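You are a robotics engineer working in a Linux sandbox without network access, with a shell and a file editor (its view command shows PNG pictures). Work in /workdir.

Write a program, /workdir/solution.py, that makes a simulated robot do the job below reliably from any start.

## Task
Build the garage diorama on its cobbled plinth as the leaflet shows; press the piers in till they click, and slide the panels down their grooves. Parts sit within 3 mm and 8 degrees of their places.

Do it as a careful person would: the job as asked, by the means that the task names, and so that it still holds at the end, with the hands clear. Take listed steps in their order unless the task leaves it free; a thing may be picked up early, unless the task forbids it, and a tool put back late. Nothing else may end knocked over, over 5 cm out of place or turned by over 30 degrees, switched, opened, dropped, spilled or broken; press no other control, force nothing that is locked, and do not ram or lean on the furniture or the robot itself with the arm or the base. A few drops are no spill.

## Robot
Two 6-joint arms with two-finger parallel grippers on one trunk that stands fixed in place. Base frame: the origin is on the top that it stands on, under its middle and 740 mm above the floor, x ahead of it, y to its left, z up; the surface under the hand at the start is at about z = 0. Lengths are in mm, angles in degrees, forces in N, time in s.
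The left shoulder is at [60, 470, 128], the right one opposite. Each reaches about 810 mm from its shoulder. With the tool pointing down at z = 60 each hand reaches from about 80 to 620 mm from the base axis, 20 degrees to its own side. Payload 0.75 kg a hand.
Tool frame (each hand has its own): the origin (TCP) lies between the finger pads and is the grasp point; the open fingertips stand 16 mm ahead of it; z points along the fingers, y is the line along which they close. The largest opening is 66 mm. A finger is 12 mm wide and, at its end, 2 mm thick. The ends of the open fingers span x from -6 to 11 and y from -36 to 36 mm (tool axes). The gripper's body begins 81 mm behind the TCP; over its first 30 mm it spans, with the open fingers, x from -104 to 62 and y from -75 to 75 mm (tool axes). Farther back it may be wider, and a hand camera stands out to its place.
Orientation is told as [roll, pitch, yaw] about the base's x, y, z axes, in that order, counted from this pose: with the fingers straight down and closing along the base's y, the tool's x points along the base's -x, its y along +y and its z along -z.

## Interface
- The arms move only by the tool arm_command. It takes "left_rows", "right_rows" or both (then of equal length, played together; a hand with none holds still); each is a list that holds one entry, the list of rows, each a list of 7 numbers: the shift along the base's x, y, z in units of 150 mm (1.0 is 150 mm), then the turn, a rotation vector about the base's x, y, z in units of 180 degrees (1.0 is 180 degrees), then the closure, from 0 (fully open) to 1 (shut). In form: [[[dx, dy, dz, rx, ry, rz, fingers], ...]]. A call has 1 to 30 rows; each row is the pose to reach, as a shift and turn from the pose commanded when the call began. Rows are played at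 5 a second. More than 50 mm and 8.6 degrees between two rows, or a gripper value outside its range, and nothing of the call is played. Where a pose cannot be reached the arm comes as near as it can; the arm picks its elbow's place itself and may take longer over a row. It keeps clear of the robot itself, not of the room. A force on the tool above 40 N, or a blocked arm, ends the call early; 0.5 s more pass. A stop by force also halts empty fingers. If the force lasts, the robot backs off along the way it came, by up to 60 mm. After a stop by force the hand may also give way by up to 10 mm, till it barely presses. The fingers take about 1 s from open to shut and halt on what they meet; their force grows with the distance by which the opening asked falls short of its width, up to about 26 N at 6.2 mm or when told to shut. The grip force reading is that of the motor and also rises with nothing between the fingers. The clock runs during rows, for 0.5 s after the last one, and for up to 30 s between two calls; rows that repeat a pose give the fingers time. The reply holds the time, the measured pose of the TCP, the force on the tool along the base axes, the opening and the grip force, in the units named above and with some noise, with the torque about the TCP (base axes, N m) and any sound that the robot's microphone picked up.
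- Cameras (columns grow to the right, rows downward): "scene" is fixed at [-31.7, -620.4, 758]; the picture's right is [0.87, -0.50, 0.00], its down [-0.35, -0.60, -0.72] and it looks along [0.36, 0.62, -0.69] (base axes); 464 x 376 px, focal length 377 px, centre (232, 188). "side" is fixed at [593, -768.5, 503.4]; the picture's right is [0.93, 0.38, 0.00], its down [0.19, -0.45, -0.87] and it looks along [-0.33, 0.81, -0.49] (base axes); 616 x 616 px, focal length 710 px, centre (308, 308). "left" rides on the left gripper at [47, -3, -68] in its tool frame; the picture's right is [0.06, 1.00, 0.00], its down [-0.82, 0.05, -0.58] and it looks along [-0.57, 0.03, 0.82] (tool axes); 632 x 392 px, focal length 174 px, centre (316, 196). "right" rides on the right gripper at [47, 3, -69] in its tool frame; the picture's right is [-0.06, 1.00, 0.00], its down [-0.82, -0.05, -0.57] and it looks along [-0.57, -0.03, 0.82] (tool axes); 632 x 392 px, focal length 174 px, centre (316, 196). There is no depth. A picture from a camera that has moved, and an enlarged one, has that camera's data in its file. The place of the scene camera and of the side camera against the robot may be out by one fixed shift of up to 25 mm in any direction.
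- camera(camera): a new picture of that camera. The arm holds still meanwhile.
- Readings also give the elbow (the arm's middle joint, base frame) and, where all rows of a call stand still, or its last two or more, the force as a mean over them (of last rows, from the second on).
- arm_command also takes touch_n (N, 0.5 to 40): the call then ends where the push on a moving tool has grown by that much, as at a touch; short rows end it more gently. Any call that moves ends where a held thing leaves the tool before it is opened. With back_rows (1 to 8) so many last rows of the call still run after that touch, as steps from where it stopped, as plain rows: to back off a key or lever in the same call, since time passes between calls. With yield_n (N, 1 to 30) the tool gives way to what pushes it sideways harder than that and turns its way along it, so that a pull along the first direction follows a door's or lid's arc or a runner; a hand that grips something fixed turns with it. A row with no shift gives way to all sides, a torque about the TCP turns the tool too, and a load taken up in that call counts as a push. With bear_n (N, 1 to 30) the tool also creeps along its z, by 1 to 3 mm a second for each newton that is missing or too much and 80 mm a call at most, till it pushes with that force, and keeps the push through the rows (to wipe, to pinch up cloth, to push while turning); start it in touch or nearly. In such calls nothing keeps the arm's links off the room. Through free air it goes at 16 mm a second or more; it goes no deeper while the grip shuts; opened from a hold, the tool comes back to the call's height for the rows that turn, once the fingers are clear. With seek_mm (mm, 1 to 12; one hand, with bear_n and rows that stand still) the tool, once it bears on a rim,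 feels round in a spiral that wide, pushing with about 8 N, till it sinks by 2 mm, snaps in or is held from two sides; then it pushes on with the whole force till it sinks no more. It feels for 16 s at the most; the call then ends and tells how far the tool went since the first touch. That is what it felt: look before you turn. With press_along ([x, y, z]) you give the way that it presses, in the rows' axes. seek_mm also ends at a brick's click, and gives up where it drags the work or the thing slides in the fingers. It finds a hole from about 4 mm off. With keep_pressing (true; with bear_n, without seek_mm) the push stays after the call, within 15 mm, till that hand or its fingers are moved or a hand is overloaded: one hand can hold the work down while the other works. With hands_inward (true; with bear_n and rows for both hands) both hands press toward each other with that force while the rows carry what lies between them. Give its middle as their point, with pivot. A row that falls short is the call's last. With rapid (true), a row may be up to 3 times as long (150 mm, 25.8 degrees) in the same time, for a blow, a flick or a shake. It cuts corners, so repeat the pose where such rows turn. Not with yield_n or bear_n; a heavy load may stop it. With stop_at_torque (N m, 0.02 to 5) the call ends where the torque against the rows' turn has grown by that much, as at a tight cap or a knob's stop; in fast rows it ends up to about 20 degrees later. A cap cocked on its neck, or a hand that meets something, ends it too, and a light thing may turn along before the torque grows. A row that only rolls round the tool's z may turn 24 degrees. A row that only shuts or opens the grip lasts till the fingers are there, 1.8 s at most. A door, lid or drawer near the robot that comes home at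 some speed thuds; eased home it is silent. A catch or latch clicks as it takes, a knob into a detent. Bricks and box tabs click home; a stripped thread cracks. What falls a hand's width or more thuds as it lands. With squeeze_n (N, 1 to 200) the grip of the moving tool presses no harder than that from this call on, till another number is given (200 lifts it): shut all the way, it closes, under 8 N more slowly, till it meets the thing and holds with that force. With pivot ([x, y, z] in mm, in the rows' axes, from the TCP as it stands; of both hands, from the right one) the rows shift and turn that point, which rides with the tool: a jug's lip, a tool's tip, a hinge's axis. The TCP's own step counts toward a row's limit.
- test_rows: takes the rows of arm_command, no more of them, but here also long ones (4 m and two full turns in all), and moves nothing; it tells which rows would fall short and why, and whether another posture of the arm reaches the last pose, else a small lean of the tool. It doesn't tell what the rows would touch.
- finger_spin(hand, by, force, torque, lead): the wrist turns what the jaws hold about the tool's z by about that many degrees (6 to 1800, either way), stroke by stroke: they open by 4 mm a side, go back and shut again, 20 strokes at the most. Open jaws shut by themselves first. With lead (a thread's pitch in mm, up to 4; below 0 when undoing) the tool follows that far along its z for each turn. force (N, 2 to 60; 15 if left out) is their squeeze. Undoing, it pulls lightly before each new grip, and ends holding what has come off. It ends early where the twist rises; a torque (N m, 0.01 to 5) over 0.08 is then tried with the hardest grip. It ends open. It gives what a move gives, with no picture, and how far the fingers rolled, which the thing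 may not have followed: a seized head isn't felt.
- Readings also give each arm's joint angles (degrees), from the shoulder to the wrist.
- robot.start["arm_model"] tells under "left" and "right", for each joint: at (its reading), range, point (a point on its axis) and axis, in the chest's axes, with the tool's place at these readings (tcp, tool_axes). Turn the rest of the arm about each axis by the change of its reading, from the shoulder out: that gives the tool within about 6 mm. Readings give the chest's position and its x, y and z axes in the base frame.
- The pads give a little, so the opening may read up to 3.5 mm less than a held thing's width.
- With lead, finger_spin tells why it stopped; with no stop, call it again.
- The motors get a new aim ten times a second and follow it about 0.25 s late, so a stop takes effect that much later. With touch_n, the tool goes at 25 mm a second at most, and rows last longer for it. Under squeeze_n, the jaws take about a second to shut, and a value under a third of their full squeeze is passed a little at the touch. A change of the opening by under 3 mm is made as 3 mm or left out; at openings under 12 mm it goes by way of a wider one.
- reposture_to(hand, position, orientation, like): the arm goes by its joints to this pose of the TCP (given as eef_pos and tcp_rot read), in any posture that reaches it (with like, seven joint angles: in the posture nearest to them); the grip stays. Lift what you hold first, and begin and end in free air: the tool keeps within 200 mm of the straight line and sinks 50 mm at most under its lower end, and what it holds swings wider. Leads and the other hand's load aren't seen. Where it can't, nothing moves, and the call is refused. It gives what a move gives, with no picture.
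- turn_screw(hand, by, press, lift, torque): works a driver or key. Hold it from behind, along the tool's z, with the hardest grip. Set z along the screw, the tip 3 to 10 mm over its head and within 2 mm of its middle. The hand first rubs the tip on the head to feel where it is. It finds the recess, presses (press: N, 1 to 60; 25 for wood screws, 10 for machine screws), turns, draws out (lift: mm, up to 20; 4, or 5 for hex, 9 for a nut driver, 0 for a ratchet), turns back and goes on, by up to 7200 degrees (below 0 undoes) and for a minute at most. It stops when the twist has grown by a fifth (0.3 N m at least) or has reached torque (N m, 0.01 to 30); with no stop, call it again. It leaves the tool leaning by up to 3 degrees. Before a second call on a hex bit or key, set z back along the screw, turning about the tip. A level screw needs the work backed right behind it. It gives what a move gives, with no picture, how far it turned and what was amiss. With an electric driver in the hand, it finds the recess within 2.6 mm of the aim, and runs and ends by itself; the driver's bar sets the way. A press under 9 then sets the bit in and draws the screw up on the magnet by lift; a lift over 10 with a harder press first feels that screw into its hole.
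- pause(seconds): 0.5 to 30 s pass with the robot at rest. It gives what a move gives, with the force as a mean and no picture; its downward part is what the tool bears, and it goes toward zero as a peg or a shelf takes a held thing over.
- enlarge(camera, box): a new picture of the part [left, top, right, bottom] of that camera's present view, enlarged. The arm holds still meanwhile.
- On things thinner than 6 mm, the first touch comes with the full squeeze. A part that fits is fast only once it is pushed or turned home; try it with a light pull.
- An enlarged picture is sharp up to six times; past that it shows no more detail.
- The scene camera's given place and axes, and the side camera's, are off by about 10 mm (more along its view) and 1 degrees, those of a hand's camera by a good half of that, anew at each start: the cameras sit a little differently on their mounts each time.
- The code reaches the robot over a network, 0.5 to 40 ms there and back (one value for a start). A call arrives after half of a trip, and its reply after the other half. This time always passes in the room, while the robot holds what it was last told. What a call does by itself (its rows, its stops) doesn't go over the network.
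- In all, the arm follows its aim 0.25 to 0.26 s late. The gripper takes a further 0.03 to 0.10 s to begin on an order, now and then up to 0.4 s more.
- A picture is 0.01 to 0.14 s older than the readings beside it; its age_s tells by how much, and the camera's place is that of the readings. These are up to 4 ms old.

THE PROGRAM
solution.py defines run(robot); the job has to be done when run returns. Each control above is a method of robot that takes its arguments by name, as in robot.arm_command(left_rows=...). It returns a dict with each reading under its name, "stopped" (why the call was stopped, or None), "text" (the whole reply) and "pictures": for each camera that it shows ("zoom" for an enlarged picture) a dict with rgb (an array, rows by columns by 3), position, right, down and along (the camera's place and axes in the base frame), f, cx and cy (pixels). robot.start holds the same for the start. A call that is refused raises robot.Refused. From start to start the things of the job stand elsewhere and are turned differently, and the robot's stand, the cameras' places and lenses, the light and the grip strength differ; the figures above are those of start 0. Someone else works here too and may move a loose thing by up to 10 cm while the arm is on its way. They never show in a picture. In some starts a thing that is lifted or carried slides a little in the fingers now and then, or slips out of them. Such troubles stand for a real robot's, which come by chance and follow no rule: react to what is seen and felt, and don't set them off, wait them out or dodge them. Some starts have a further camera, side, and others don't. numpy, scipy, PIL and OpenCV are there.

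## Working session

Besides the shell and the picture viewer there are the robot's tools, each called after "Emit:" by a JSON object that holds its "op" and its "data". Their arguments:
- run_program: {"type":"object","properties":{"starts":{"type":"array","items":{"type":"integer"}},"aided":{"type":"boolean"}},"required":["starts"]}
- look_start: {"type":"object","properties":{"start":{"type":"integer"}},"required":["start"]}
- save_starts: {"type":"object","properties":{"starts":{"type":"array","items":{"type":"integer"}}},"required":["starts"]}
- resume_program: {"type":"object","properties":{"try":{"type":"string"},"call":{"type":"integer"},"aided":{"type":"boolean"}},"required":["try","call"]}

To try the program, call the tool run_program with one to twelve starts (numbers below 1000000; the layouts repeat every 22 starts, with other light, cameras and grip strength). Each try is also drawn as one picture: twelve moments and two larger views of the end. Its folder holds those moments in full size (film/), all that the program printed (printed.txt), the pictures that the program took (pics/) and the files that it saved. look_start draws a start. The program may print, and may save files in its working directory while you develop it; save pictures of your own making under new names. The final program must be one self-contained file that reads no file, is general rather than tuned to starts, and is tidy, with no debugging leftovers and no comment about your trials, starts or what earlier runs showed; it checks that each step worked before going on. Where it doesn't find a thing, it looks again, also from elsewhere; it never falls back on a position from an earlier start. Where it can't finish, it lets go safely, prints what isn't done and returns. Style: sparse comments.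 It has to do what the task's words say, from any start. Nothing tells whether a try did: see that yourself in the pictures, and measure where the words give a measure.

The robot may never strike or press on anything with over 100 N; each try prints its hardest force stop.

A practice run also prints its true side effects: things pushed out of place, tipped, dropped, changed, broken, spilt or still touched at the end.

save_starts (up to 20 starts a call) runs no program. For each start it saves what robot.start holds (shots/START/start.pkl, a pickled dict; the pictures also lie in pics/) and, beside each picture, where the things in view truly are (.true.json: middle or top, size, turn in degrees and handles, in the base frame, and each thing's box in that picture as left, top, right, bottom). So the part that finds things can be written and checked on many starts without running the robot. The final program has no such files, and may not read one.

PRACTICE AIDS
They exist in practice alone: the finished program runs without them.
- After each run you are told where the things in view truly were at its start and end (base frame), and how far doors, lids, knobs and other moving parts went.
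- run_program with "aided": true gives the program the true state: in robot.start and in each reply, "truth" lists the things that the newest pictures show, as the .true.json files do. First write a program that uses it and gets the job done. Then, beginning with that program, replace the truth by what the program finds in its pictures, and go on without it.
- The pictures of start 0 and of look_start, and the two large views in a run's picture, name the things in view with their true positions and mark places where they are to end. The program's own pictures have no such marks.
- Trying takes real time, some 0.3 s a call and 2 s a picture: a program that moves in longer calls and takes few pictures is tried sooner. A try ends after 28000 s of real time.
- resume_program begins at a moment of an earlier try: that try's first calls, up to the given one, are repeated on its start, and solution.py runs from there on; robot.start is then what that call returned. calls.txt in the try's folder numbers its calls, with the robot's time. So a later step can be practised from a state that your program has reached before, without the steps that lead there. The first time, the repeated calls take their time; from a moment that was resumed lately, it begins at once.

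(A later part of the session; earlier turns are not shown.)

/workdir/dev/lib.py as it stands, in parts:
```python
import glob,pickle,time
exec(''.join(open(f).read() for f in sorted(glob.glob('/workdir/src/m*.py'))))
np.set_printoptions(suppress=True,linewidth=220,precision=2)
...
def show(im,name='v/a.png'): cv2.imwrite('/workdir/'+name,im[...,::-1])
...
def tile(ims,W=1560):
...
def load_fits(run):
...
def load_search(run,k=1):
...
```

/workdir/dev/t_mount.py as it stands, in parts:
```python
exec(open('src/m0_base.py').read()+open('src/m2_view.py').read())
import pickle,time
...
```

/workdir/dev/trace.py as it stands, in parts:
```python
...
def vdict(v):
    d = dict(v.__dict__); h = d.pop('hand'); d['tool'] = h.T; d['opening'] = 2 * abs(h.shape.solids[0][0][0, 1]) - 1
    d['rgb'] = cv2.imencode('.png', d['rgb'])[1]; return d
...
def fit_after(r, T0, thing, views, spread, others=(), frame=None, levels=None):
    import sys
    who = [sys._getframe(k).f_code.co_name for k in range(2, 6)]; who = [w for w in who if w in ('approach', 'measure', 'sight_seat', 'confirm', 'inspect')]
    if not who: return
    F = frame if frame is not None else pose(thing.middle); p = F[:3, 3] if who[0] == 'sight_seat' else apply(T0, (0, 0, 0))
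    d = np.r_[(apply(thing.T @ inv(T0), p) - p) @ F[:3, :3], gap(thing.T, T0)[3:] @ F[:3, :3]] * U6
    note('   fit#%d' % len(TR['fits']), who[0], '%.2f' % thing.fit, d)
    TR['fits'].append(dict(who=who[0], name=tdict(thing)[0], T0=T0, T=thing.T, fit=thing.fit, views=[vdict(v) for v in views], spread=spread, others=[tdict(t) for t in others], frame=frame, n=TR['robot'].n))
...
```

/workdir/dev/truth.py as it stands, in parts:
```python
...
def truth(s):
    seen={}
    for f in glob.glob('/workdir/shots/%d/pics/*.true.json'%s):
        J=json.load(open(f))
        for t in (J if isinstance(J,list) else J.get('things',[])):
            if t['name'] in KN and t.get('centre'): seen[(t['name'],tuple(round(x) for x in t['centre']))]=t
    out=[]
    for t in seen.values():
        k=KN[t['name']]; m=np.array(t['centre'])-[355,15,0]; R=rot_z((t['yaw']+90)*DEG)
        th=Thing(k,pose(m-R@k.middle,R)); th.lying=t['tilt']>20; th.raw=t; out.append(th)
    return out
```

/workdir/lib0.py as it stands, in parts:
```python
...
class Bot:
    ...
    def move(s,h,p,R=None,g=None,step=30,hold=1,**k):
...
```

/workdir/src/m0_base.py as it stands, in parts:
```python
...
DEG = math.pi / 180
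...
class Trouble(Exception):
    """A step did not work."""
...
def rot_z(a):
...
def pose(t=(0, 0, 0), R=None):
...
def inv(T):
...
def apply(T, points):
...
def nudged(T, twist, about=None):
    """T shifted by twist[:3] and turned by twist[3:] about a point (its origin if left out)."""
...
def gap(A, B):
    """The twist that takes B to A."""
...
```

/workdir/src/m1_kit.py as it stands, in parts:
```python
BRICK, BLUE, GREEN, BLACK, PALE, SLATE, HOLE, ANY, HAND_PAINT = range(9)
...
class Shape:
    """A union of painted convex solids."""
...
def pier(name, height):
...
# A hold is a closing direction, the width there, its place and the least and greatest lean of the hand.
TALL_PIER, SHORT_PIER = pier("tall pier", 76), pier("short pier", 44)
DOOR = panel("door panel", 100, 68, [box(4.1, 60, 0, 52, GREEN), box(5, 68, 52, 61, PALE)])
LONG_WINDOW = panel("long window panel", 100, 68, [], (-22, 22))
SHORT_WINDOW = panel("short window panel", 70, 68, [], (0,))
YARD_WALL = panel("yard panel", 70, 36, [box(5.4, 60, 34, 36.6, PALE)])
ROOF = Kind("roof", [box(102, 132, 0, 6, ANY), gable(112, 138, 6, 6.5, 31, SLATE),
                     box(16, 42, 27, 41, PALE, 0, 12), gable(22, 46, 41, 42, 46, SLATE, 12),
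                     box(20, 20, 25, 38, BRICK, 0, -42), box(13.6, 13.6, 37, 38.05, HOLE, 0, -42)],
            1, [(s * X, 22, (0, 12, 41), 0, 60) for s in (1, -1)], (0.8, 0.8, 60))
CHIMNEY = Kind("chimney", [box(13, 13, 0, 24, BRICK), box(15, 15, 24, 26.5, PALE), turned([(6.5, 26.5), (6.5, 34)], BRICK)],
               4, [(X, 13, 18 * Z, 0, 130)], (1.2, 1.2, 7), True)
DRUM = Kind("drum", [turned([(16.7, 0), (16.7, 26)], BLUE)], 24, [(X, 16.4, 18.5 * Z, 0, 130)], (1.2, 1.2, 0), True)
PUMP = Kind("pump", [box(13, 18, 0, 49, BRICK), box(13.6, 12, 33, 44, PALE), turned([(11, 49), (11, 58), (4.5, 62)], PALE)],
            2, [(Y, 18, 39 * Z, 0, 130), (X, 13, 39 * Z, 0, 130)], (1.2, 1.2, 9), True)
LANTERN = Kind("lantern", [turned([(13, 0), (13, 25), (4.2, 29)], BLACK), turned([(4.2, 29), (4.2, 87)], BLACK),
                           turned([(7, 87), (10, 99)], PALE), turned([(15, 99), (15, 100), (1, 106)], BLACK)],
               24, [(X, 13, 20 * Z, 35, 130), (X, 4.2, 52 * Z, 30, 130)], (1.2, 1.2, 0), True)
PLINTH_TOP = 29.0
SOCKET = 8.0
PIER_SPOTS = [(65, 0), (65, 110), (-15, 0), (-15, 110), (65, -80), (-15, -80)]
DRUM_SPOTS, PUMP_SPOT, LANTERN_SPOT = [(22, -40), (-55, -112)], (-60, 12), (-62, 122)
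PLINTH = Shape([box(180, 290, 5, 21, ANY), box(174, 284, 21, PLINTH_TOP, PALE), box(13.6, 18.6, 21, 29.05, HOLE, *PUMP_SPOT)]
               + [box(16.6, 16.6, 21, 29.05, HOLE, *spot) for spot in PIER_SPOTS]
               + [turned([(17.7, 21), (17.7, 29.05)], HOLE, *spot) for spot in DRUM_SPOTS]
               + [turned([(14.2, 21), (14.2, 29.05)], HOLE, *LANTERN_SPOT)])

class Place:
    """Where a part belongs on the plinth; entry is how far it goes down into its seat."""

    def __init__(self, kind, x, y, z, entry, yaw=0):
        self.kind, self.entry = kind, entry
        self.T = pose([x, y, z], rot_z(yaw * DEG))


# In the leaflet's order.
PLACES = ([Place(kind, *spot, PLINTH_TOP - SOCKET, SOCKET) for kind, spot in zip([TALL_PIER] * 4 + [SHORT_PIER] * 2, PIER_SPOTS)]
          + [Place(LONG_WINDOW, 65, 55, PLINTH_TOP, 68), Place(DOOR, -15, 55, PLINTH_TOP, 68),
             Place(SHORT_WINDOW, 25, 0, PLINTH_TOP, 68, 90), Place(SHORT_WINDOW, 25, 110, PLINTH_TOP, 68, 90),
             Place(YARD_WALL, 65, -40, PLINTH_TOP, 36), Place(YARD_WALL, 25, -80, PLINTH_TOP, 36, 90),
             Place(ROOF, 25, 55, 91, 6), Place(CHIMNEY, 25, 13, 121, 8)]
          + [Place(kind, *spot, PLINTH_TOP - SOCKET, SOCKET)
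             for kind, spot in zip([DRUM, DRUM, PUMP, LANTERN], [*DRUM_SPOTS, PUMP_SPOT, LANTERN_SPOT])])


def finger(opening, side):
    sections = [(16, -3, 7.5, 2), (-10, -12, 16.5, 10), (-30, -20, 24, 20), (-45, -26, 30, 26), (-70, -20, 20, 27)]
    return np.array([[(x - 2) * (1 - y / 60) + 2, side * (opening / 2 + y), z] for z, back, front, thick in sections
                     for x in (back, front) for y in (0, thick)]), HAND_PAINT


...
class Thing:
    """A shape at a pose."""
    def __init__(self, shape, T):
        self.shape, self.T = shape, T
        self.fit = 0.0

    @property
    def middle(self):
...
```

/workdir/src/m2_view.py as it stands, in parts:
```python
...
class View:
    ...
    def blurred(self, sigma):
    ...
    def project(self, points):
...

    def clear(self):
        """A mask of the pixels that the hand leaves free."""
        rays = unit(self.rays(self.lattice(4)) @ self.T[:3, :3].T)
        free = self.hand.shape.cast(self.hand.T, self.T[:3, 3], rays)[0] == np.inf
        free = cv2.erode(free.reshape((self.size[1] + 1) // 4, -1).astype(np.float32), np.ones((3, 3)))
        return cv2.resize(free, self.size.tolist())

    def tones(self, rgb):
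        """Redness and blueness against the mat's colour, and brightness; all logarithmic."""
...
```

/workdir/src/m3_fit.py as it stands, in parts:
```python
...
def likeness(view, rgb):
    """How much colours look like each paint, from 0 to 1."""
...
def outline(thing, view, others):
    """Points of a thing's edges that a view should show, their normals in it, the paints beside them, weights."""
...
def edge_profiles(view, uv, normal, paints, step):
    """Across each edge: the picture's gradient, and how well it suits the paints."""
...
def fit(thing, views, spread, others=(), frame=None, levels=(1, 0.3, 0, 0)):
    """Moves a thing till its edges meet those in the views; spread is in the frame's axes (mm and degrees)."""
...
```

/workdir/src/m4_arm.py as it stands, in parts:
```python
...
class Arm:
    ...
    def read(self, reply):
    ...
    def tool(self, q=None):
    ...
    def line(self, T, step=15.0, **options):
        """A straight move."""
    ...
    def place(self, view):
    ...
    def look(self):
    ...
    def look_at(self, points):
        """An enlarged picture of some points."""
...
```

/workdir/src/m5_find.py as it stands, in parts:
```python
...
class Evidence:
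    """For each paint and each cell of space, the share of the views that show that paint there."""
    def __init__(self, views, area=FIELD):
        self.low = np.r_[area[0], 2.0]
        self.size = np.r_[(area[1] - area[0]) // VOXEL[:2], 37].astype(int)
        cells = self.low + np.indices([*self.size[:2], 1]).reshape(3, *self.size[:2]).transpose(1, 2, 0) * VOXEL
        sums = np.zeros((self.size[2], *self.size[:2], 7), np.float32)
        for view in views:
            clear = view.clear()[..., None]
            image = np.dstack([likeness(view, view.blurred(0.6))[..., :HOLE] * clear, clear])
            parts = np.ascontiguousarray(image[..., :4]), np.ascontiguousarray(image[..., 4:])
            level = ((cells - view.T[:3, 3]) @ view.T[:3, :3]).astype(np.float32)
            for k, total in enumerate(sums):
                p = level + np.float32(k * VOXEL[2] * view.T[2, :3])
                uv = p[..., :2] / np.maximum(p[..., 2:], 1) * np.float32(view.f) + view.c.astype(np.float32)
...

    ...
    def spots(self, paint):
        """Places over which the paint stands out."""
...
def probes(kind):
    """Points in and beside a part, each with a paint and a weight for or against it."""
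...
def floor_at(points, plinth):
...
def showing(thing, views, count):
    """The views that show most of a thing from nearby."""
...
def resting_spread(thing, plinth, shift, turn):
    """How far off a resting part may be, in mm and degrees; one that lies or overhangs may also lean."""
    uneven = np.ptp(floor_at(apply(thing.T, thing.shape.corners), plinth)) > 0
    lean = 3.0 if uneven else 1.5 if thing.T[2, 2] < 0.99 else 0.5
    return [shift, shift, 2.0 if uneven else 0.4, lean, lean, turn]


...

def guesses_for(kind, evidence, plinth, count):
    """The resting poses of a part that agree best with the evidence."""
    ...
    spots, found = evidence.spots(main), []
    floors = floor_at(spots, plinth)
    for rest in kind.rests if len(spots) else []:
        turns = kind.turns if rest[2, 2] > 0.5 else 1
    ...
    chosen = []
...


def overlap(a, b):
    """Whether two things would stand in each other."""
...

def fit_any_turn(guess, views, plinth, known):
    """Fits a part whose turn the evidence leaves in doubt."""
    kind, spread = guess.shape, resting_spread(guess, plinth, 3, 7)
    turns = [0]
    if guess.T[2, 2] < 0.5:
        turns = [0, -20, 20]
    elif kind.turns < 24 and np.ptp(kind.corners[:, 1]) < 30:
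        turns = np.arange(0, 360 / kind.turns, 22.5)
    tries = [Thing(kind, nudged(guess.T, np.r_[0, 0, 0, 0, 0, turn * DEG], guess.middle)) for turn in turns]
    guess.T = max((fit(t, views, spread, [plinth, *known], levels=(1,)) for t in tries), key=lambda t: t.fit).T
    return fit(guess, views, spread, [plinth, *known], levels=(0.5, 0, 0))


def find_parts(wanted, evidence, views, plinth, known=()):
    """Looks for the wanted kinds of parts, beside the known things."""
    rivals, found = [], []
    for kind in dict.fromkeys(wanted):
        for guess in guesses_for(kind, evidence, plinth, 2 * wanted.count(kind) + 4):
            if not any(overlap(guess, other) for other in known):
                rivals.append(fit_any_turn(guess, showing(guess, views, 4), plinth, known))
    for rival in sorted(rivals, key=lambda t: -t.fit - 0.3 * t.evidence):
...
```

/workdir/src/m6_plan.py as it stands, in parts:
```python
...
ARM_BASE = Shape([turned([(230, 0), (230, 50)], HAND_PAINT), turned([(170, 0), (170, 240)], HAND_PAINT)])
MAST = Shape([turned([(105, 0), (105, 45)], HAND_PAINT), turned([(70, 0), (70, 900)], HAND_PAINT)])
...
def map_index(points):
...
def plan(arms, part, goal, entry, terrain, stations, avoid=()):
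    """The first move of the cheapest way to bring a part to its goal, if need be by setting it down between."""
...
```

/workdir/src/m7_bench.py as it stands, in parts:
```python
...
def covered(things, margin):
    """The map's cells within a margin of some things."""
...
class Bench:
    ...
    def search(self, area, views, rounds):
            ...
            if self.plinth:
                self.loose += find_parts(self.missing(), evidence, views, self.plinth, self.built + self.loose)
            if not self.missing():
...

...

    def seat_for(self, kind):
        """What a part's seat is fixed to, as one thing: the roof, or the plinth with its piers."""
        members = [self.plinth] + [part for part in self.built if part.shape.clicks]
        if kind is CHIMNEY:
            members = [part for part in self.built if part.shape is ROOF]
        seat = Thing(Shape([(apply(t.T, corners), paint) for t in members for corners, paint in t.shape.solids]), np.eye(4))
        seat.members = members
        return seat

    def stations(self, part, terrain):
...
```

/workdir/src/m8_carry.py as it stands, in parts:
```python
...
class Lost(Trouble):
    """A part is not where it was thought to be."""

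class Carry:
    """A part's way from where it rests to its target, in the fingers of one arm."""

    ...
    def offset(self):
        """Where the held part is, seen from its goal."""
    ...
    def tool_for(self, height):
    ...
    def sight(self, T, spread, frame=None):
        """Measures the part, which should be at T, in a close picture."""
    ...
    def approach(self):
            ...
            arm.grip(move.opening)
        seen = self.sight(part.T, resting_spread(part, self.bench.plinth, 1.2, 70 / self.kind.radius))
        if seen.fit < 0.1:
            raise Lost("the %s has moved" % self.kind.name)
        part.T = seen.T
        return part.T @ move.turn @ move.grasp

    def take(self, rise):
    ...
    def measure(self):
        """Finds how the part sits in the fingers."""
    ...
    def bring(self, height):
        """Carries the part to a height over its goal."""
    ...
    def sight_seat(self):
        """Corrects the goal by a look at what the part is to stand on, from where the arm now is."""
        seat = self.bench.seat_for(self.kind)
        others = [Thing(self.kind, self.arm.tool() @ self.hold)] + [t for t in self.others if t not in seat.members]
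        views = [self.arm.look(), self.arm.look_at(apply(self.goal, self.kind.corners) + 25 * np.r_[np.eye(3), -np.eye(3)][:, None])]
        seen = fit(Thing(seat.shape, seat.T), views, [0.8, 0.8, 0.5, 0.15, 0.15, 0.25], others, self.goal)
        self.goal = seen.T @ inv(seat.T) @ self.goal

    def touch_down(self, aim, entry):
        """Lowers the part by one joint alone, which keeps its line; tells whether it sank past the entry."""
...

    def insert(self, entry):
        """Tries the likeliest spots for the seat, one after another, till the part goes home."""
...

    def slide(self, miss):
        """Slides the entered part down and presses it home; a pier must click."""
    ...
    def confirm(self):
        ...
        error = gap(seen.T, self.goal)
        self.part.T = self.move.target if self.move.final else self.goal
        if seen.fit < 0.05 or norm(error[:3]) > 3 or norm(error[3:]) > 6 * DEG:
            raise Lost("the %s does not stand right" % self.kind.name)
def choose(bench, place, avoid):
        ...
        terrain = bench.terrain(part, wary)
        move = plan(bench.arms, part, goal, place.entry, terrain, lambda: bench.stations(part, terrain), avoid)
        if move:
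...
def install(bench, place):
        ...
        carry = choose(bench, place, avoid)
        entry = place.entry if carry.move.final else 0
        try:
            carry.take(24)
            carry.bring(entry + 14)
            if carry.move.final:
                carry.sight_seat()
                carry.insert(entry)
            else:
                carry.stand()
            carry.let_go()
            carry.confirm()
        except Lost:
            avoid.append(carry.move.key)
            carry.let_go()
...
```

```bash
cd /workdir && python3 - <<'EOF'
def sub(p,a,b,n=1):
    p='/workdir/src/'+p; s=open(p).read(); assert s.count(a)>=1,(p,a); open(p,'w').write(s.replace(a,b) if n==0 else s.replace(a,b,n))
sub('m2_view.py','    def clear(self):','    @functools.cached_property\n    def clear(self):')
sub('m5_find.py','view.clear()','view.clear',0); sub('m6_plan.py','.clear()','.clear',0)
sub('m5_find.py','''def guesses_for(kind, evidence, plinth, count):''','''def guesses_for(kind, evidence, plinth, taken, count):''')
sub('m5_find.py','''    floors = floor_at(spots, plinth)
''','''    spots = spots[~taken.ravel()[map_index(spots)]]
    floors = floor_at(spots, plinth)
''')
sub('m5_find.py','''def fit_any_turn(guess, views, plinth, known):
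    """Fits a part whose turn the evidence leaves in doubt."""
    kind, spread = guess.shape, resting_spread(guess, plinth, 3, 7)
    turns = [0]
    if guess.T[2, 2] < 0.5:
        turns = [0, -20, 20]
    elif kind.turns < 24 and np.ptp(kind.corners[:, 1]) < 30:
        turns = np.arange(0, 360 / kind.turns, 22.5)
    tries = [Thing(kind, nudged(guess.T, np.r_[0, 0, 0, 0, 0, turn * DEG], guess.middle)) for turn in turns]
    guess.T = max((fit(t, views, spread, [plinth, *known], levels=(1,)) for t in tries), key=lambda t: t.fit).T
    return fit(guess, views, spread, [plinth, *known], levels=(0.5, 0, 0))
''','''def best_turn(thing, turns, views, spread, others, **options):
    """Fits a part at several turns about the middle of its main paint, and keeps the best."""
    heart = apply(thing.T, probes(thing.shape)[1])
    tries = [Thing(thing.shape, nudged(thing.T, np.r_[0, 0, 0, 0, 0, turn * DEG], heart)) for turn in turns]
    return max((fit(t, views, spread, others, **options) for t in tries), key=lambda t: t.fit)


def fit_guess(guess, views, plinth, known):
    """Fits a part whose turn the evidence leaves in doubt."""
    kind, others = guess.shape, [plinth, *known]
    spread, turns = resting_spread(guess, plinth, 3, 7), [0]
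    if guess.lying:
        turns = [0, -20, 20]
    elif kind.turns < 24 and np.ptp(kind.corners[:, 1]) < 30:
        turns = np.arange(0, 360 / kind.turns, 22.5)
    rough = best_turn(guess, turns, views, spread, others, levels=(1,))
    part = best_turn(rough, [0, 180] if guess.lying else [0], views, spread, others, levels=(0.5, 0, 0))
    part.evidence = guess.evidence
    return part
''')
sub('m5_find.py','''    rivals, found = [], []
    for kind in dict.fromkeys(wanted):
        for guess in guesses_for(kind, evidence, plinth, 2 * wanted.count(kind) + 4):
            if not any(overlap(guess, other) for other in known):
                rivals.append(fit_any_turn(guess, showing(guess, views, 4), plinth, known))''','''    rivals, found, taken = [], [], covered(known, 3)
    for kind in dict.fromkeys(wanted):
        for guess in guesses_for(kind, evidence, plinth, taken, 2 * wanted.count(kind) + 4):
            if not any(overlap(guess, other) for other in known):
                rivals.append(fit_guess(guess, showing(guess, views, 4), plinth, known))''')
sub('m5_find.py','''    lean = 3.0 if uneven else 1.5 if thing.T[2, 2] < 0.99 else 0.5''','''    lean = 3.0 if uneven else 1.5 if thing.lying else 0.5''')
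sub('m1_kit.py','''        self.fit = 0.0

    @property''','''        self.fit = self.evidence = 0.0

    @property
    def lying(self):
        return self.T[2, 2] < 0.5

    @property''')
sub('m7_bench.py','self.plinth, self.built + self.loose)','self.plinth, self.fixtures + self.built + self.loose)')
sub('m7_bench.py','''    def seat_for(self, kind):
        """What a part's seat is fixed to, as one thing: the roof, or the plinth with its piers."""
        members = [self.plinth] + [part for part in self.built if part.shape.clicks]
        if kind is CHIMNEY:
            members = [part for part in self.built if part.shape is ROOF]
        seat = Thing(Shape([(apply(t.T, corners), paint) for t in members for corners, paint in t.shape.solids]), np.eye(4))
        seat.members = members
        return seat
''','''    def track(self, views, focus, others):
        """Follows the plinth, which slides a little as parts go in; gives its shift as the views show it."""
        members = [self.plinth] + [part for part in self.built if part.shape.clicks]
        solids = [(apply(thing.T, corners), paint) for thing in members for corners, paint in thing.shape.solids]
        whole = fit(Thing(Shape(solids), np.eye(4)), views, [1.8, 1.8, 0.5, 0.15, 0.15, 0.6],
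                    [thing for thing in others if thing not in members], pose(focus))
        level = nudged(np.eye(4), gap(whole.T @ pose(focus), pose(focus)) * [1, 1, 0, 0, 0, 1], focus)
        for thing in [self.plinth, *self.built]:
            thing.T = level @ thing.T
        return whole.T
''')
sub('m8_carry.py','''        seat = self.bench.seat_for(self.kind)
        others = [Thing(self.kind, self.arm.tool() @ self.hold)] + [t for t in self.others if t not in seat.members]
        views = [self.arm.look(), self.arm.look_at(apply(self.goal, self.kind.corners) + 25 * np.r_[np.eye(3), -np.eye(3)][:, None])]
        seen = fit(Thing(seat.shape, seat.T), views, [0.8, 0.8, 0.5, 0.15, 0.15, 0.25], others, self.goal)
        self.goal = seen.T @ inv(seat.T) @ self.goal
''','''        others = [Thing(self.kind, self.arm.tool() @ self.hold), *self.others]
        around = apply(self.goal, self.kind.corners) + 25 * np.r_[np.eye(3), -np.eye(3)][:, None]
        views = [self.arm.look(), self.arm.look_at(around)]
        self.goal = self.bench.track(views, self.goal[:3, 3], others) @ self.goal
        if self.kind is CHIMNEY:
            roof = next(part for part in self.bench.built if part.shape is ROOF)
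            seen = fit(Thing(ROOF, roof.T), views, [1, 1, 0.6, 0.2, 0.2, 0.6], [t for t in others if t is not roof], self.goal)
            self.goal = seen.T @ inv(roof.T) @ self.goal
''')
sub('m8_carry.py','''        seen = self.sight(part.T, resting_spread(part, self.bench.plinth, 1.2, 70 / self.kind.radius))
        if seen.fit < 0.1:
            raise Lost("the %s has moved" % self.kind.name)
        part.T = seen.T
''','''        seen = best_turn(part, [0, 180] if part.lying else [0], [arm.look_at(apply(part.T, self.kind.corners))],
                         resting_spread(part, self.bench.plinth, 1.2, 70 / self.kind.radius), self.others)
        if seen.fit < 0.1:
            raise Lost("the %s has moved" % self.kind.name)
        turned_round, part.T = seen.T[:3, 2] @ part.T[:3, 2] < 0, seen.T
        if turned_round:
            raise Rethink("the %s lies the other way round" % self.kind.name)
''')
sub('m8_carry.py','''class Carry:''','''class Rethink(Trouble):
    """A part needs another plan."""


class Carry:''')
sub('m8_carry.py','''        except Lost:
''','''        except Rethink:
            continue
        except Lost:
''')
sub('m8_carry.py','''        self.part.T = self.move.target if self.move.final else self.goal
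''','''        self.part.T = self.goal
''')
EOF
sed -i "s/who = \[sys._getframe(k).f_code.co_name for k in range(2, 6)\]/who = [sys._getframe(k).f_code.co_name for k in range(2, 7)]/; s/'sight_seat', 'confirm'/'track', 'sight_seat', 'confirm'/; s/if who\[0\] == 'sight_seat'/if who[0] in ('sight_seat', 'track')/" dev/trace.py
sed -i "s/d = dict(v.__dict__); h = d.pop('hand')/d = dict(v.__dict__); d.pop('clear', 0); h = d.pop('hand')/" dev/trace.py
cat > dev/t_l.py <<'EOF'
exec(open('/workdir/dev/lib.py').read()); exec(open('/workdir/dev/truth.py').read())
views,D=load_search('020_start0'); views=views[:42]; pl=Thing(PLINTH,D['bench']['plinth'])
fx=[Thing(s,T) for s,T in zip((ARM_BASE,ARM_BASE,MAST),D['bench']['fixtures'])]
E=Evidence(views)
for g in guesses_for(LANTERN,E,pl,covered(fx,3),5): print(g.middle,g.T[:3,2],g.evidence)
found=find_parts([SHORT_PIER]*2+[LANTERN],E,views,pl,fx+[t for t in truth(0) if t.shape is not LANTERN])
for f in found:
    print(f.shape.name,f.middle,f.T[:3,2],f.fit)
    if f.shape is SHORT_PIER:
        print([best_turn(f,[t],showing(f,views,4),resting_spread(f,pl,3,7),[pl],levels=(.5,0,0)).fit for t in (0,180)])
F=load_fits('020_start0'); f=F[20]; p=Thing(SHORT_PIER,f['T0']); print([best_turn(p,[t],f['views'],f['spread'],f['others']).fit for t in (0,180)])
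EOF
python3 dev/t_l.py | cut -c1-150
```

```text
[ -29. -361.   58.] [0. 0. 1.] 0.37753465337316605
[-253.88 -349.3     7.5 ] [0.13 0.99 0.  ] 0.3686907276091208
[ 193.97 -349.45    7.5 ] [0.79 0.61 0.  ] 0.31140458981891345
[ 198.91 -373.      7.5 ] [1. 0. 0.] 0.3002988530002666
[ 174.91 -244.     12.5 ] [1. 0. 0.] 0.2978251524774047Traceback (most recent call last):
  File "/workdir/dev/t_l.py", line 6, in <module>
    found=find_parts([SHORT_PIER]*2+[LANTERN],E,views,pl,fx+[t for t in truth(0) if t.shape is not LANTERN])
                                                                        ~~~~~^^^
  File "<string>", line 13, in truth
AttributeError: property 'lying' of 'Thing' object has no setter
```

```bash
cd /workdir && sed -i "s/th.lying=t\['tilt'\]>20/th.down=t['tilt']>20/" dev/truth.py && sed -i 's/t.lying/t.down/g' dev/t_find.py dev/t_plan.py && python3 dev/t_l.py | cut -c1-150 | tail -7
```

```text
[ 174.91 -244.     12.5 ] [1. 0. 0.] 0.2978251524774047
short pier [-250.87 -118.35    7.88] [0.71 0.7  0.01] 0.4284430652559411
[np.float64(0.42871577750062645), np.float64(0.4249373155787443)]
lantern [ -29.7  -359.41   58.39] [ 0. -0.  1.] 0.47188698799523937
short pier [-317.91 -168.3     8.14] [ 0.87  0.49 -0.02] 0.4029316216545677
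[np.float64(0.40513633902439733), np.float64(0.3994934915376306)]
[np.float64(0.4433883661124956), np.float64(0.4147314354444711)]
```

```bash
cd /workdir && cat >> dev/lib.py <<'EOF'
def scores(v,thing,others,scale=1):
    points,normal,paints,weight=outline(thing,v,others); uv=v.project(points)
    slope,score=edge_profiles(v,uv,normal,paints,.8); s=score[:,12:19].max(1)
    im=cv2.resize(v.rgb,None,fx=scale,fy=scale,interpolation=cv2.INTER_CUBIC)
    for p,a,w in zip((uv+.5)*scale,s,weight): cv2.circle(im,(int(p[0]),int(p[1])),3 if w>.5 else 1,(int(255*(1-min(1,a/.7))),int(255*min(1,a/.7)),0),-1)
    return im
EOF
cat > dev/t_l.py <<'EOF'
exec(open('/workdir/dev/lib.py').read())
F=load_fits('020_start0'); f=F[20]; p=Thing(SHORT_PIER,f['T0']); v=f['views'][0]
ims=[scores(v,best_turn(p,[t],f['views'],f['spread'],f['others']),f['others'],1.2)[:,200:560] for t in (0,180)]
ims.append(cv2.resize((likeness(v,v.blurred(.6))[...,[BRICK,PALE,SLATE]]*255).astype(np.uint8),None,fx=1.2,fy=1.2)[:,200:560])
show(tile(ims)); print(v.grey,v.level)
for u,w in ((280,75),(330,340),(200,100),(280,150)): print(v.rgb[w,u],np.array(v.tones(v.rgb[w,u])))
EOF
python3 dev/t_l.py
```

```text
[ 0.01 -0.02] 4.897839799950911
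[165 153 132] [ 0.06 -0.12  5.05]
[130 120 102] [ 0.07 -0.13  4.81]
[163 132  92] [ 0.19 -0.32  4.88]
[115  60  47] [ 0.6  -0.2   4.32]
```

View /workdir/v/a.png

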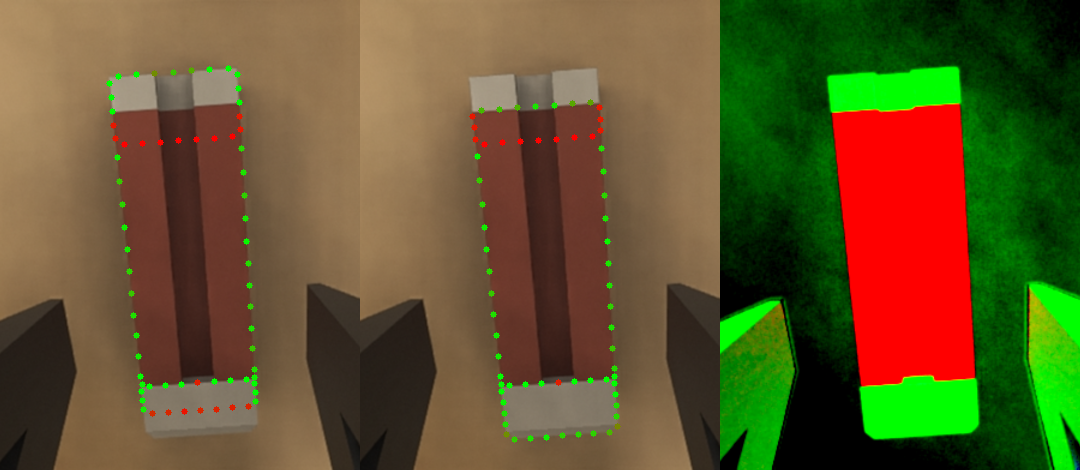

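```bash
cd /workdir && cat > dev/ed.py <<'EOF'
def sub(p,a,b,n=1):
    p='/workdir/'+('src/' if '/' not in p else '')+p; s=open(p).read(); assert s.count(a)>=1,(p,a); open(p,'w').write(s.replace(a,b) if n==0 else s.replace(a,b,n))
def between(p,a,b,new):
    p='/workdir/'+('src/' if '/' not in p else '')+p; s=open(p).read(); i=s.index(a); j=s.index(b,i) if b else len(s); open(p,'w').write(s[:i]+new+s[j:])
EOF
python3 - <<'EOF'
exec(open('/workdir/dev/ed.py').read())
sub('m1_kit.py','pier("short pier", 44)','pier("short pier", 48)')
between('m1_kit.py','class Place:','def finger(','''class Place:
    """Where a part belongs on the plinth; entries are the heights over it at which the part enters its seats."""

    def __init__(self, kind, x, y, z, *entries, yaw=0):
        self.kind, self.entries = kind, entries
        self.T = pose([x, y, z], rot_z(yaw * DEG))


# In the leaflet's order.
PLACES = ([Place(kind, *spot, PLINTH_TOP - SOCKET, SOCKET) for kind, spot in zip([TALL_PIER] * 4 + [SHORT_PIER] * 2, PIER_SPOTS)]
          + [Place(LONG_WINDOW, 65, 55, PLINTH_TOP, 68), Place(DOOR, -15, 55, PLINTH_TOP, 68),
             Place(SHORT_WINDOW, 25, 0, PLINTH_TOP, 68, yaw=90), Place(SHORT_WINDOW, 25, 110, PLINTH_TOP, 68, yaw=90),
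             Place(YARD_WALL, 65, -40, PLINTH_TOP, 68, 40), Place(YARD_WALL, 25, -80, PLINTH_TOP, 40, yaw=90),
             Place(ROOF, 25, 55, 91, 6), Place(CHIMNEY, 25, 13, 121, 8)]
          + [Place(kind, *spot, PLINTH_TOP - SOCKET, SOCKET)
             for kind, spot in zip([DRUM, DRUM, PUMP, LANTERN], [*DRUM_SPOTS, PUMP_SPOT, LANTERN_SPOT])])


''')
between('m8_carry.py','    def insert(self, entry):','    def slide(','''    def insert(self, entries):
        """Tries the likeliest spots for each seat, one after another, till the part goes home."""
        across, along, half = self.kind.play

        def fits(miss):
            return (np.abs(miss[..., 0]) + half * np.abs(miss[..., 2]) < across) & (np.abs(miss[..., 1]) < along)

        spots = np.random.default_rng(0).standard_t(4, size=(700, 3)) * [0.55, 0.55, 0.3 * DEG]
        spots[0] = 0
        near, odds = fits(0.7 * (spots[:, None] - spots)), np.ones(len(spots))
        for entry in entries:
            self.arm.line(self.tool_for(entry + 5), step=5, learn=entry == entries[0])
            for attempt in range(24):
                sank = self.touch_down(spots[(near @ odds).argmax() if attempt else 0], entry)
                miss = self.offset()[[0, 1, 5]]
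                if sank and (entry > entries[-1] or self.slide(miss)):
                    break
                odds[fits(spots - miss)] *= 0.25
                if sank or attempt % 4 == 3:
                    self.arm.line(self.tool_for(entry + 6), step=6, learn=False)
                    self.measure()
            else:
                raise Trouble("the %s does not go into its seat" % self.kind.name)

''')
sub('m8_carry.py','goal, place.entry, terrain','goal, place.entries[0], terrain')
sub('m8_carry.py','''        entry = place.entry if carry.move.final else 0
        try:
            carry.take(24)
            carry.bring(entry + 14)
            if carry.move.final:
                carry.sight_seat()
                carry.insert(entry)
            else:
''','''        try:
            carry.take(24)
            if carry.move.final:
                carry.bring(place.entries[0] + 14)
                carry.sight_seat()
                carry.insert(place.entries)
            else:
                carry.bring(14)
''')
sub('dev/t_plan2.py','place.entry','place.entries[0]')
EOF
python3 dev/t_l.py >/dev/null; cat > dev/t_l2.py <<'EOF'
exec(open('/workdir/dev/lib.py').read()); exec(open('/workdir/dev/truth.py').read())
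views,D=load_search('020_start0'); views=views[:42]; pl=Thing(PLINTH,D['bench']['plinth'])
fx=[Thing(s,T) for s,T in zip((ARM_BASE,ARM_BASE,MAST),D['bench']['fixtures'])]
E=Evidence(views,np.array([[-380,-250],[-150,0.]]))
for f in find_parts([SHORT_PIER]*2,E,views,pl,fx):
    print(f.shape.name,f.middle,f.T[:3,2],f.fit,[best_turn(f,[t],showing(f,views,4),resting_spread(f,pl,3,7),[pl],levels=(.5,0,0)).fit for t in (0,180)])
F=load_fits('020_start0'); f=F[20]; p=Thing(SHORT_PIER,f['T0']); print([best_turn(p,[t],f['views'],[3,3,.4,1.5,1.5,3],f['others']).fit for t in (0,180)])
EOF
python3 dev/t_l2.py; ./build.sh dev/trace.py
```

```text
short pier [-249.36 -116.88    7.76] [-0.71 -0.7  -0.  ] 0.557552194697882 [np.float64(0.5581276063341195), np.float64(0.4688464664797816)]
short pier [-316.43 -167.49    8.13] [0.87 0.49 0.  ] 0.5567441385769992 [np.float64(0.5570886585450103), np.float64(0.45141666272183434)]
[np.float64(0.5215619597654528), np.float64(0.6293735024622655)]
1723 solution.py
```

Emit:
{"op": "run_program", "data": {"starts": [0]}}

```text
start 0: the program ran to its end; ended at 691 s after 641 calls; force stops 20, the hardest at 48 N; side effects: garage gatepost is still touched; picture: runs/021_start0/film.png
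truly, at the start (base frame, mm): long window panel middle [475.0, 370.0, 39.0], turned -90.0 degrees; garage door panel middle [400.0, 370.0, 39.0], turned -90.0 degrees; short window panel middle [475.0, 243.0, 39.0], turned -90.0 degrees; short window panel middle [400.0, 243.0, 39.0], turned -90.0 degrees; low yard panel middle [315.0, 370.0, 23.0], turned -90.0 degrees; low yard panel middle [315.0, 250.0, 23.0], turned -90.0 degrees; slate roof middle [465.0, -302.0, 28.0], turned -81.0 degrees; brick chimney middle [340.0, -386.0, 22.0], turned -35.0 degrees; petrol dispenser middle [325.0, -275.0, 36.0], turned -90.0 degrees; street lantern post middle [325.0, -345.0, 58.0], turned -90.0 degrees; blue oil drum middle [208.0, -311.0, 18.0], turned -35.0 degrees; blue oil drum middle [234.0, -395.0, 18.0], turned -147.0 degrees; tall brick pier middle [243.0, 155.0, 43.0], turned -90.0 degrees; tall brick pier middle [243.0, 99.0, 43.0], turned -90.0 degrees; tall brick pier middle [243.0, 43.0, 43.0], turned -90.0 degrees; tall brick pier middle [243.0, -13.0, 43.0], turned -90.0 degrees
truly, at the end (base frame, mm): long window panel middle [476.0, 370.0, 39.0], turned -90.0 degrees; garage door panel middle [401.0, 370.0, 39.0], turned -90.0 degrees; short window panel middle [476.0, 243.0, 39.0], turned -90.0 degrees; short window panel middle [401.0, 243.0, 39.0], turned -90.0 degrees; low yard panel middle [315.0, 370.0, 23.0], turned -90.0 degrees; low yard panel middle [316.0, 250.0, 23.0], turned -90.0 degrees; slate roof middle [465.0, -302.0, 28.0], turned -81.0 degrees; brick chimney middle [340.0, -386.0, 22.0], turned -35.0 degrees; petrol dispenser middle [326.0, -275.0, 36.0], turned -90.0 degrees; street lantern post middle [326.0, -345.0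, 58.0], turned -90.0 degrees; blue oil drum middle [208.0, -311.0, 18.0], turned -35.0 degrees; blue oil drum middle [234.0, -395.0, 18.0], turned -147.0 degrees; tall brick pier middle [387.0, 129.0, 59.0], turned -89.0 degrees; tall brick pier middle [467.0, 131.0, 59.0], turned 91.0 degrees; tall brick pier middle [469.0, 21.0, 59.0], turned -178.0 degrees; tall brick pier middle [389.0, 19.0, 59.0], turned 179.0 degrees
Stopped, as the short pier does not go into its seat.
S 0:.i 1:.i 2:i 3:.i 4:.........iiiiiiiiiiiiiii | calls 641 t 690.9 real 768
```

```bash
cd /workdir && grep -v "^ *[0-9]* *[0-9.]*       " runs/021_start0/trace.txt | cut -c1-150 | head -82
```

```text
  94  182.3 searched [-380. -520.  260.  520.] 42 views; missing []
  94  182.3 ==== step 0 tall pier
  94  182.3 MOVE tall pier left cost 0.6 [-112.   28.   43.] lean 20 az -0 -> [110.   0.  21.] lean 20 az -90 goal 
  97  217.2    fit#0 approach 0.53 [ 0.01 -0.27 -0.03 -0.   -0.08  0.12]
 108  226.4    fit#1 measure 0.61 [-0.24  0.35 -0.04 -0.16 -0.15  0.33]
 108  226.4    took w 15.2 [-0.4   0.35 -0.67 -0.16 -0.09  0.32]
 110  231.2    fit#2 measure 0.66 [ 0.16 -0.07  0.13 -0.05  0.03 -0.01]
 112  231.2    fit#3 track 0.73 [ 0.21 -0.01  0.   -0.04  0.09  0.01]
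 130  245.2    touch False aim [0. 0. 0.] off [-3.72 -1.52 -0.47 -0.91  1.06 -0.47] Fz 9 calls 17
 138  251.1    touch True aim [-0.15  0.01  0.13] off [ 0.19 -1.94 -4.67 -0.15 -0.32  1.82] Fz 4 calls 8
 140  253.0    !!  heard: snap
 140  253.0    slide True [ 0.88 -2.25 -0.46 -0.15 -0.23  2.  ] F [ 11.6 -10.4   0.3] heard True
 144  256.0    fit#4 confirm 0.65 [-0.16 -0.11  0.12 -0.06  0.17  0.94]
 144  256.0 ==== step 1 tall pier
 144  256.0 MOVE tall pier left cost 0.0 [-112.   84.   43.] lean 5 az 179 -> [110. 110.  21.] lean 5 az -0 goal 
 146  260.6    fit#5 approach 0.56 [-0.17  0.23  0.04  0.24  0.15  0.55]
 153  267.1    fit#6 measure 0.67 [-0.22  0.56  0.09 -0.31 -0.14  0.21]
 153  267.1    took w 15.2 [ 0.06  0.56  0.1  -0.31 -0.4   0.21]
 156  275.0    fit#7 measure 0.64 [ 0.32  0.23  0.14 -0.2   0.06  0.  ]
 158  275.0    fit#8 track 0.71 [-0.07 -0.22  0.01  0.03 -0.02  0.07]
 176  288.8    touch False aim [0. 0. 0.] off [-1.16 -1.61 -1.53 -0.6   0.36 -0.74] Fz 13 calls 17
 188  297.7    touch True aim [-0.15  0.01  0.13] off [-0.06 -1.08 -3.42  0.    0.17 -0.34] Fz 2 calls 12
 189  298.9    !!  heard: snap
 190  299.6    slide True [ 0.07 -1.25 -0.36 -0.2  -0.05 -0.18] F [-9.8  8.7  5.7] heard True
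 194  302.6    fit#9 confirm 0.53 [-0.07 -0.35  0.3  -0.2   0.34  0.1 ]
 194  302.6 ==== step 2 tall pier
 194  302.6 MOVE tall pier left cost 0.2 [-112.  -28.   43.] lean 12 az -1 -> [30. -0. 21.] lean 12 az -90 goal 
 196  305.8    fit#10 approach 0.56 [ 0.51 -0.24  0.05 -0.14 -0.19  0.91]
 204  312.6    fit#11 measure 0.66 [ 0.27 -0.36  0.13  0.22 -0.18 -0.3 ]
 204  312.6    took w 15.2 [ 0.38 -0.36 -0.24  0.22  0.31 -0.3 ]
 206  317.1    fit#12 measure 0.70 [-0.12 -0.65 -0.03  0.22 -0.01 -0.37]
 208  317.1    fit#13 track 0.72 [-0.21  0.25 -0.21  0.02 -0.01 -0.07]
 223  329.0    touch True aim [0. 0. 0.] off [-0.39 -0.3  -3.23 -0.04  1.14 -0.65] Fz -2 calls 14
 226  331.6    !!  heard: snap
 226  331.6    slide True [ 0.16 -0.79 -0.25 -0.22 -0.13 -0.67] F [ 3.8 -2.2 18.3] heard True
 230  334.6    fit#14 confirm 0.49 [ 0.36 -0.03  0.24 -0.02 -0.04 -0.53]
 230  334.6 ==== step 3 tall pier
 230  334.6 MOVE tall pier left cost 0.0 [-112.  140.   43.] lean 5 az 180 -> [ 30. 110.  21.] lean 5 az 180 goal 
 232  339.0    fit#15 approach 0.55 [ 0.25  0.29 -0.02  0.09  0.06  0.13]
 240  346.2    fit#16 measure 0.71 [-0.73 -0.38  0.05  0.14 -0.48 -0.24]
 240  346.2    took w 15.2 [-1.98 -0.38  2.37  0.14 -0.57 -0.24]
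 242  348.6    fit#17 measure 0.69 [ 0.2   0.2  -0.03 -0.04 -0.01  0.02]
 244  348.6    fit#18 track 0.66 [ 0.36 -0.39  0.04  0.05  0.02  0.01]
 252  355.2    touch False aim [0. 0. 0.] off [-0.58 -0.77 -2.43 -0.22  0.68  0.15] Fz 3 calls 7
 254  356.9    touch True aim [-0.16  0.13  0.2 ] off [-0.54 -1.01 -2.57 -0.62  0.47  0.35] Fz 0 calls 2
 257  359.4    !!  heard: snap
 257  359.4    slide True [-0.24 -0.92 -0.34 -0.2  -0.11  0.53] F [ 4.5 -5.7 16.1] heard True
 261  362.5    fit#19 confirm 0.56 [-0.93  1.3   0.21  0.1  -0.31  0.45]
 261  362.5 ==== step 4 short pier
 261  362.5 MOVE short pier right cost 4.3 [-249. -117.    8.] lean 18 az -136 -> [110. -80.  21.] lean 73 az 90 goal 
 266  380.9    fit#20 approach 0.66 [ 0.55  0.01 -0.06  0.    0.11 -0.05]
 266  380.9    fit#21 approach 0.54 [ 0.57 -0.01 -0.01  0.1   0.07 -0.06]
 277  390.4    fit#22 measure 0.60 [ 0.2   0.7  -0.1  -0.06  0.01  0.75]
 277  390.4    took w 15.2 [-0.18  0.7   2.15 -0.06 -0.43  0.75]
 279  396.9    fit#23 measure 0.53 [-0.42  0.21 -0.   -0.02 -0.14  0.18]
 281  396.9    fit#24 track 0.63 [-0.34  0.63 -0.13  0.06 -0.01  0.44]
 299  410.8    touch False aim [0. 0. 0.] off [ 0.97  0.18 -0.73  0.34 -3.5  -0.58] Fz 15 calls 17
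 311  419.6    touch False aim [-0.45 -0.05  0.45] off [ 0.36 -0.61 -1.19 -0.31 -1.58 -0.05] Fz 12 calls 12
 315  422.8    touch False aim [-0.54  0.14 -0.  ] off [-0.06 -0.78 -1.21 -0.69 -1.72 -0.15] Fz 16 calls 4
 322  427.9    touch False aim [-0.46  0.86 -0.01] off [-0.49  0.71 -0.79 -0.83 -1.24  0.04] Fz 14 calls 7
 324  429.1    fit#25 measure 0.51 [-2.06 -0.55  0.13  0.05 -0.71 -0.47]
 332  434.9    touch False aim [-0.46  0.86 -0.01] off [-1.18  0.2   0.84 -0.71 -0.78 -0.51] Fz 14 calls 8
 340  440.8    touch False aim [-0.31  0.95 -0.38] off [-1.46  0.48  1.44 -1.98 -2.17 -0.97] Fz 19 calls 8
 345  444.4    touch False aim [0.42 0.97 0.19] off [ 0.31  0.12  0.81 -0.86 -0.65  1.22] Fz 19 calls 5
 358  454.3    touch False aim [ 0.27  1.44 -0.36] off [-0.57 -0.52  1.1  -1.99 -1.36 -0.94] Fz 20 calls 13
 360  455.2    fit#26 measure 0.29 [-0.55  0.31 -0.81 -0.03  0.13  0.27]
 372  464.3    touch False aim [ 0.27  1.44 -0.36] off [ 0.17  0.52  0.85 -0.43 -0.23 -0.85] Fz 18 calls 12
 383  472.6    touch True aim [ 1.39  0.95 -0.49] off [ 0.52 -9.11 -3.28 -3.32 -0.97 -1.51] Fz 16 calls 11
 390  478.9    !! stopped in row 1 (right hand): the force on the tool passed its limit at 40 N (the readings are from after the stop); the commanded 
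 392  480.6    !! stopped in row 1 (right hand): the force on the tool passed its limit at 40 N (the readings are from after the stop); the commanded 
 393  481.7    !! stopped in row 2 (right hand): the force on the tool passed its limit at 44 N (the readings are from after the stop); the commanded 
 394  482.9    !! stopped in row 2 (right hand): the force on the tool passed its limit at 45 N (the readings are from after the stop); the commanded 
 394  482.9    slide False [  3.43 -13.44 -20.98  -0.37  -0.59  -2.52] F [-4.5 -2.5  1.9] heard False
 396  485.0    fit#27 measure 0.05 [ 0.28  0.01 -0.02 -0.    0.11  0.01]
 409  494.8    touch True aim [ 1.39  0.95 -0.49] off [ 0.37  1.74 -7.1   0.51  0.98 -0.41] Fz 4 calls 13
 418  501.6    !! stopped in row 1 (right hand): the force on the tool passed its limit at 47 N (the readings are from after the stop); the commanded 
 418  501.6    slide False [  1.     1.16 -21.14  -0.52  -1.11  -1.2 ] F [-3.5 -1.7  1. ] heard False
 420  503.6    fit#28 measure 0.23 [ 0.26  0.09  0.04 -0.01  0.05  0.11]
 433  513.4    touch True aim [ 1.6  -0.91 -0.28] off [ 0.92 -0.06 -3.67  0.28  0.44  0.31] Fz 3 calls 13
 443  521.4    !! stopped in row 1 (right hand): the force on the tool passed its limit at 43 N (the readings are from after the stop); the commanded 
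 443  521.4    slide False [  1.88  -0.37 -21.66  -0.53  -1.37  -0.34] F [-3.  -1.3  3.1] heard False
 445  523.3    fit#29 measure 0.16 [ 0.25 -0.11 -0.11  0.01  0.12 -0.1 ]
```

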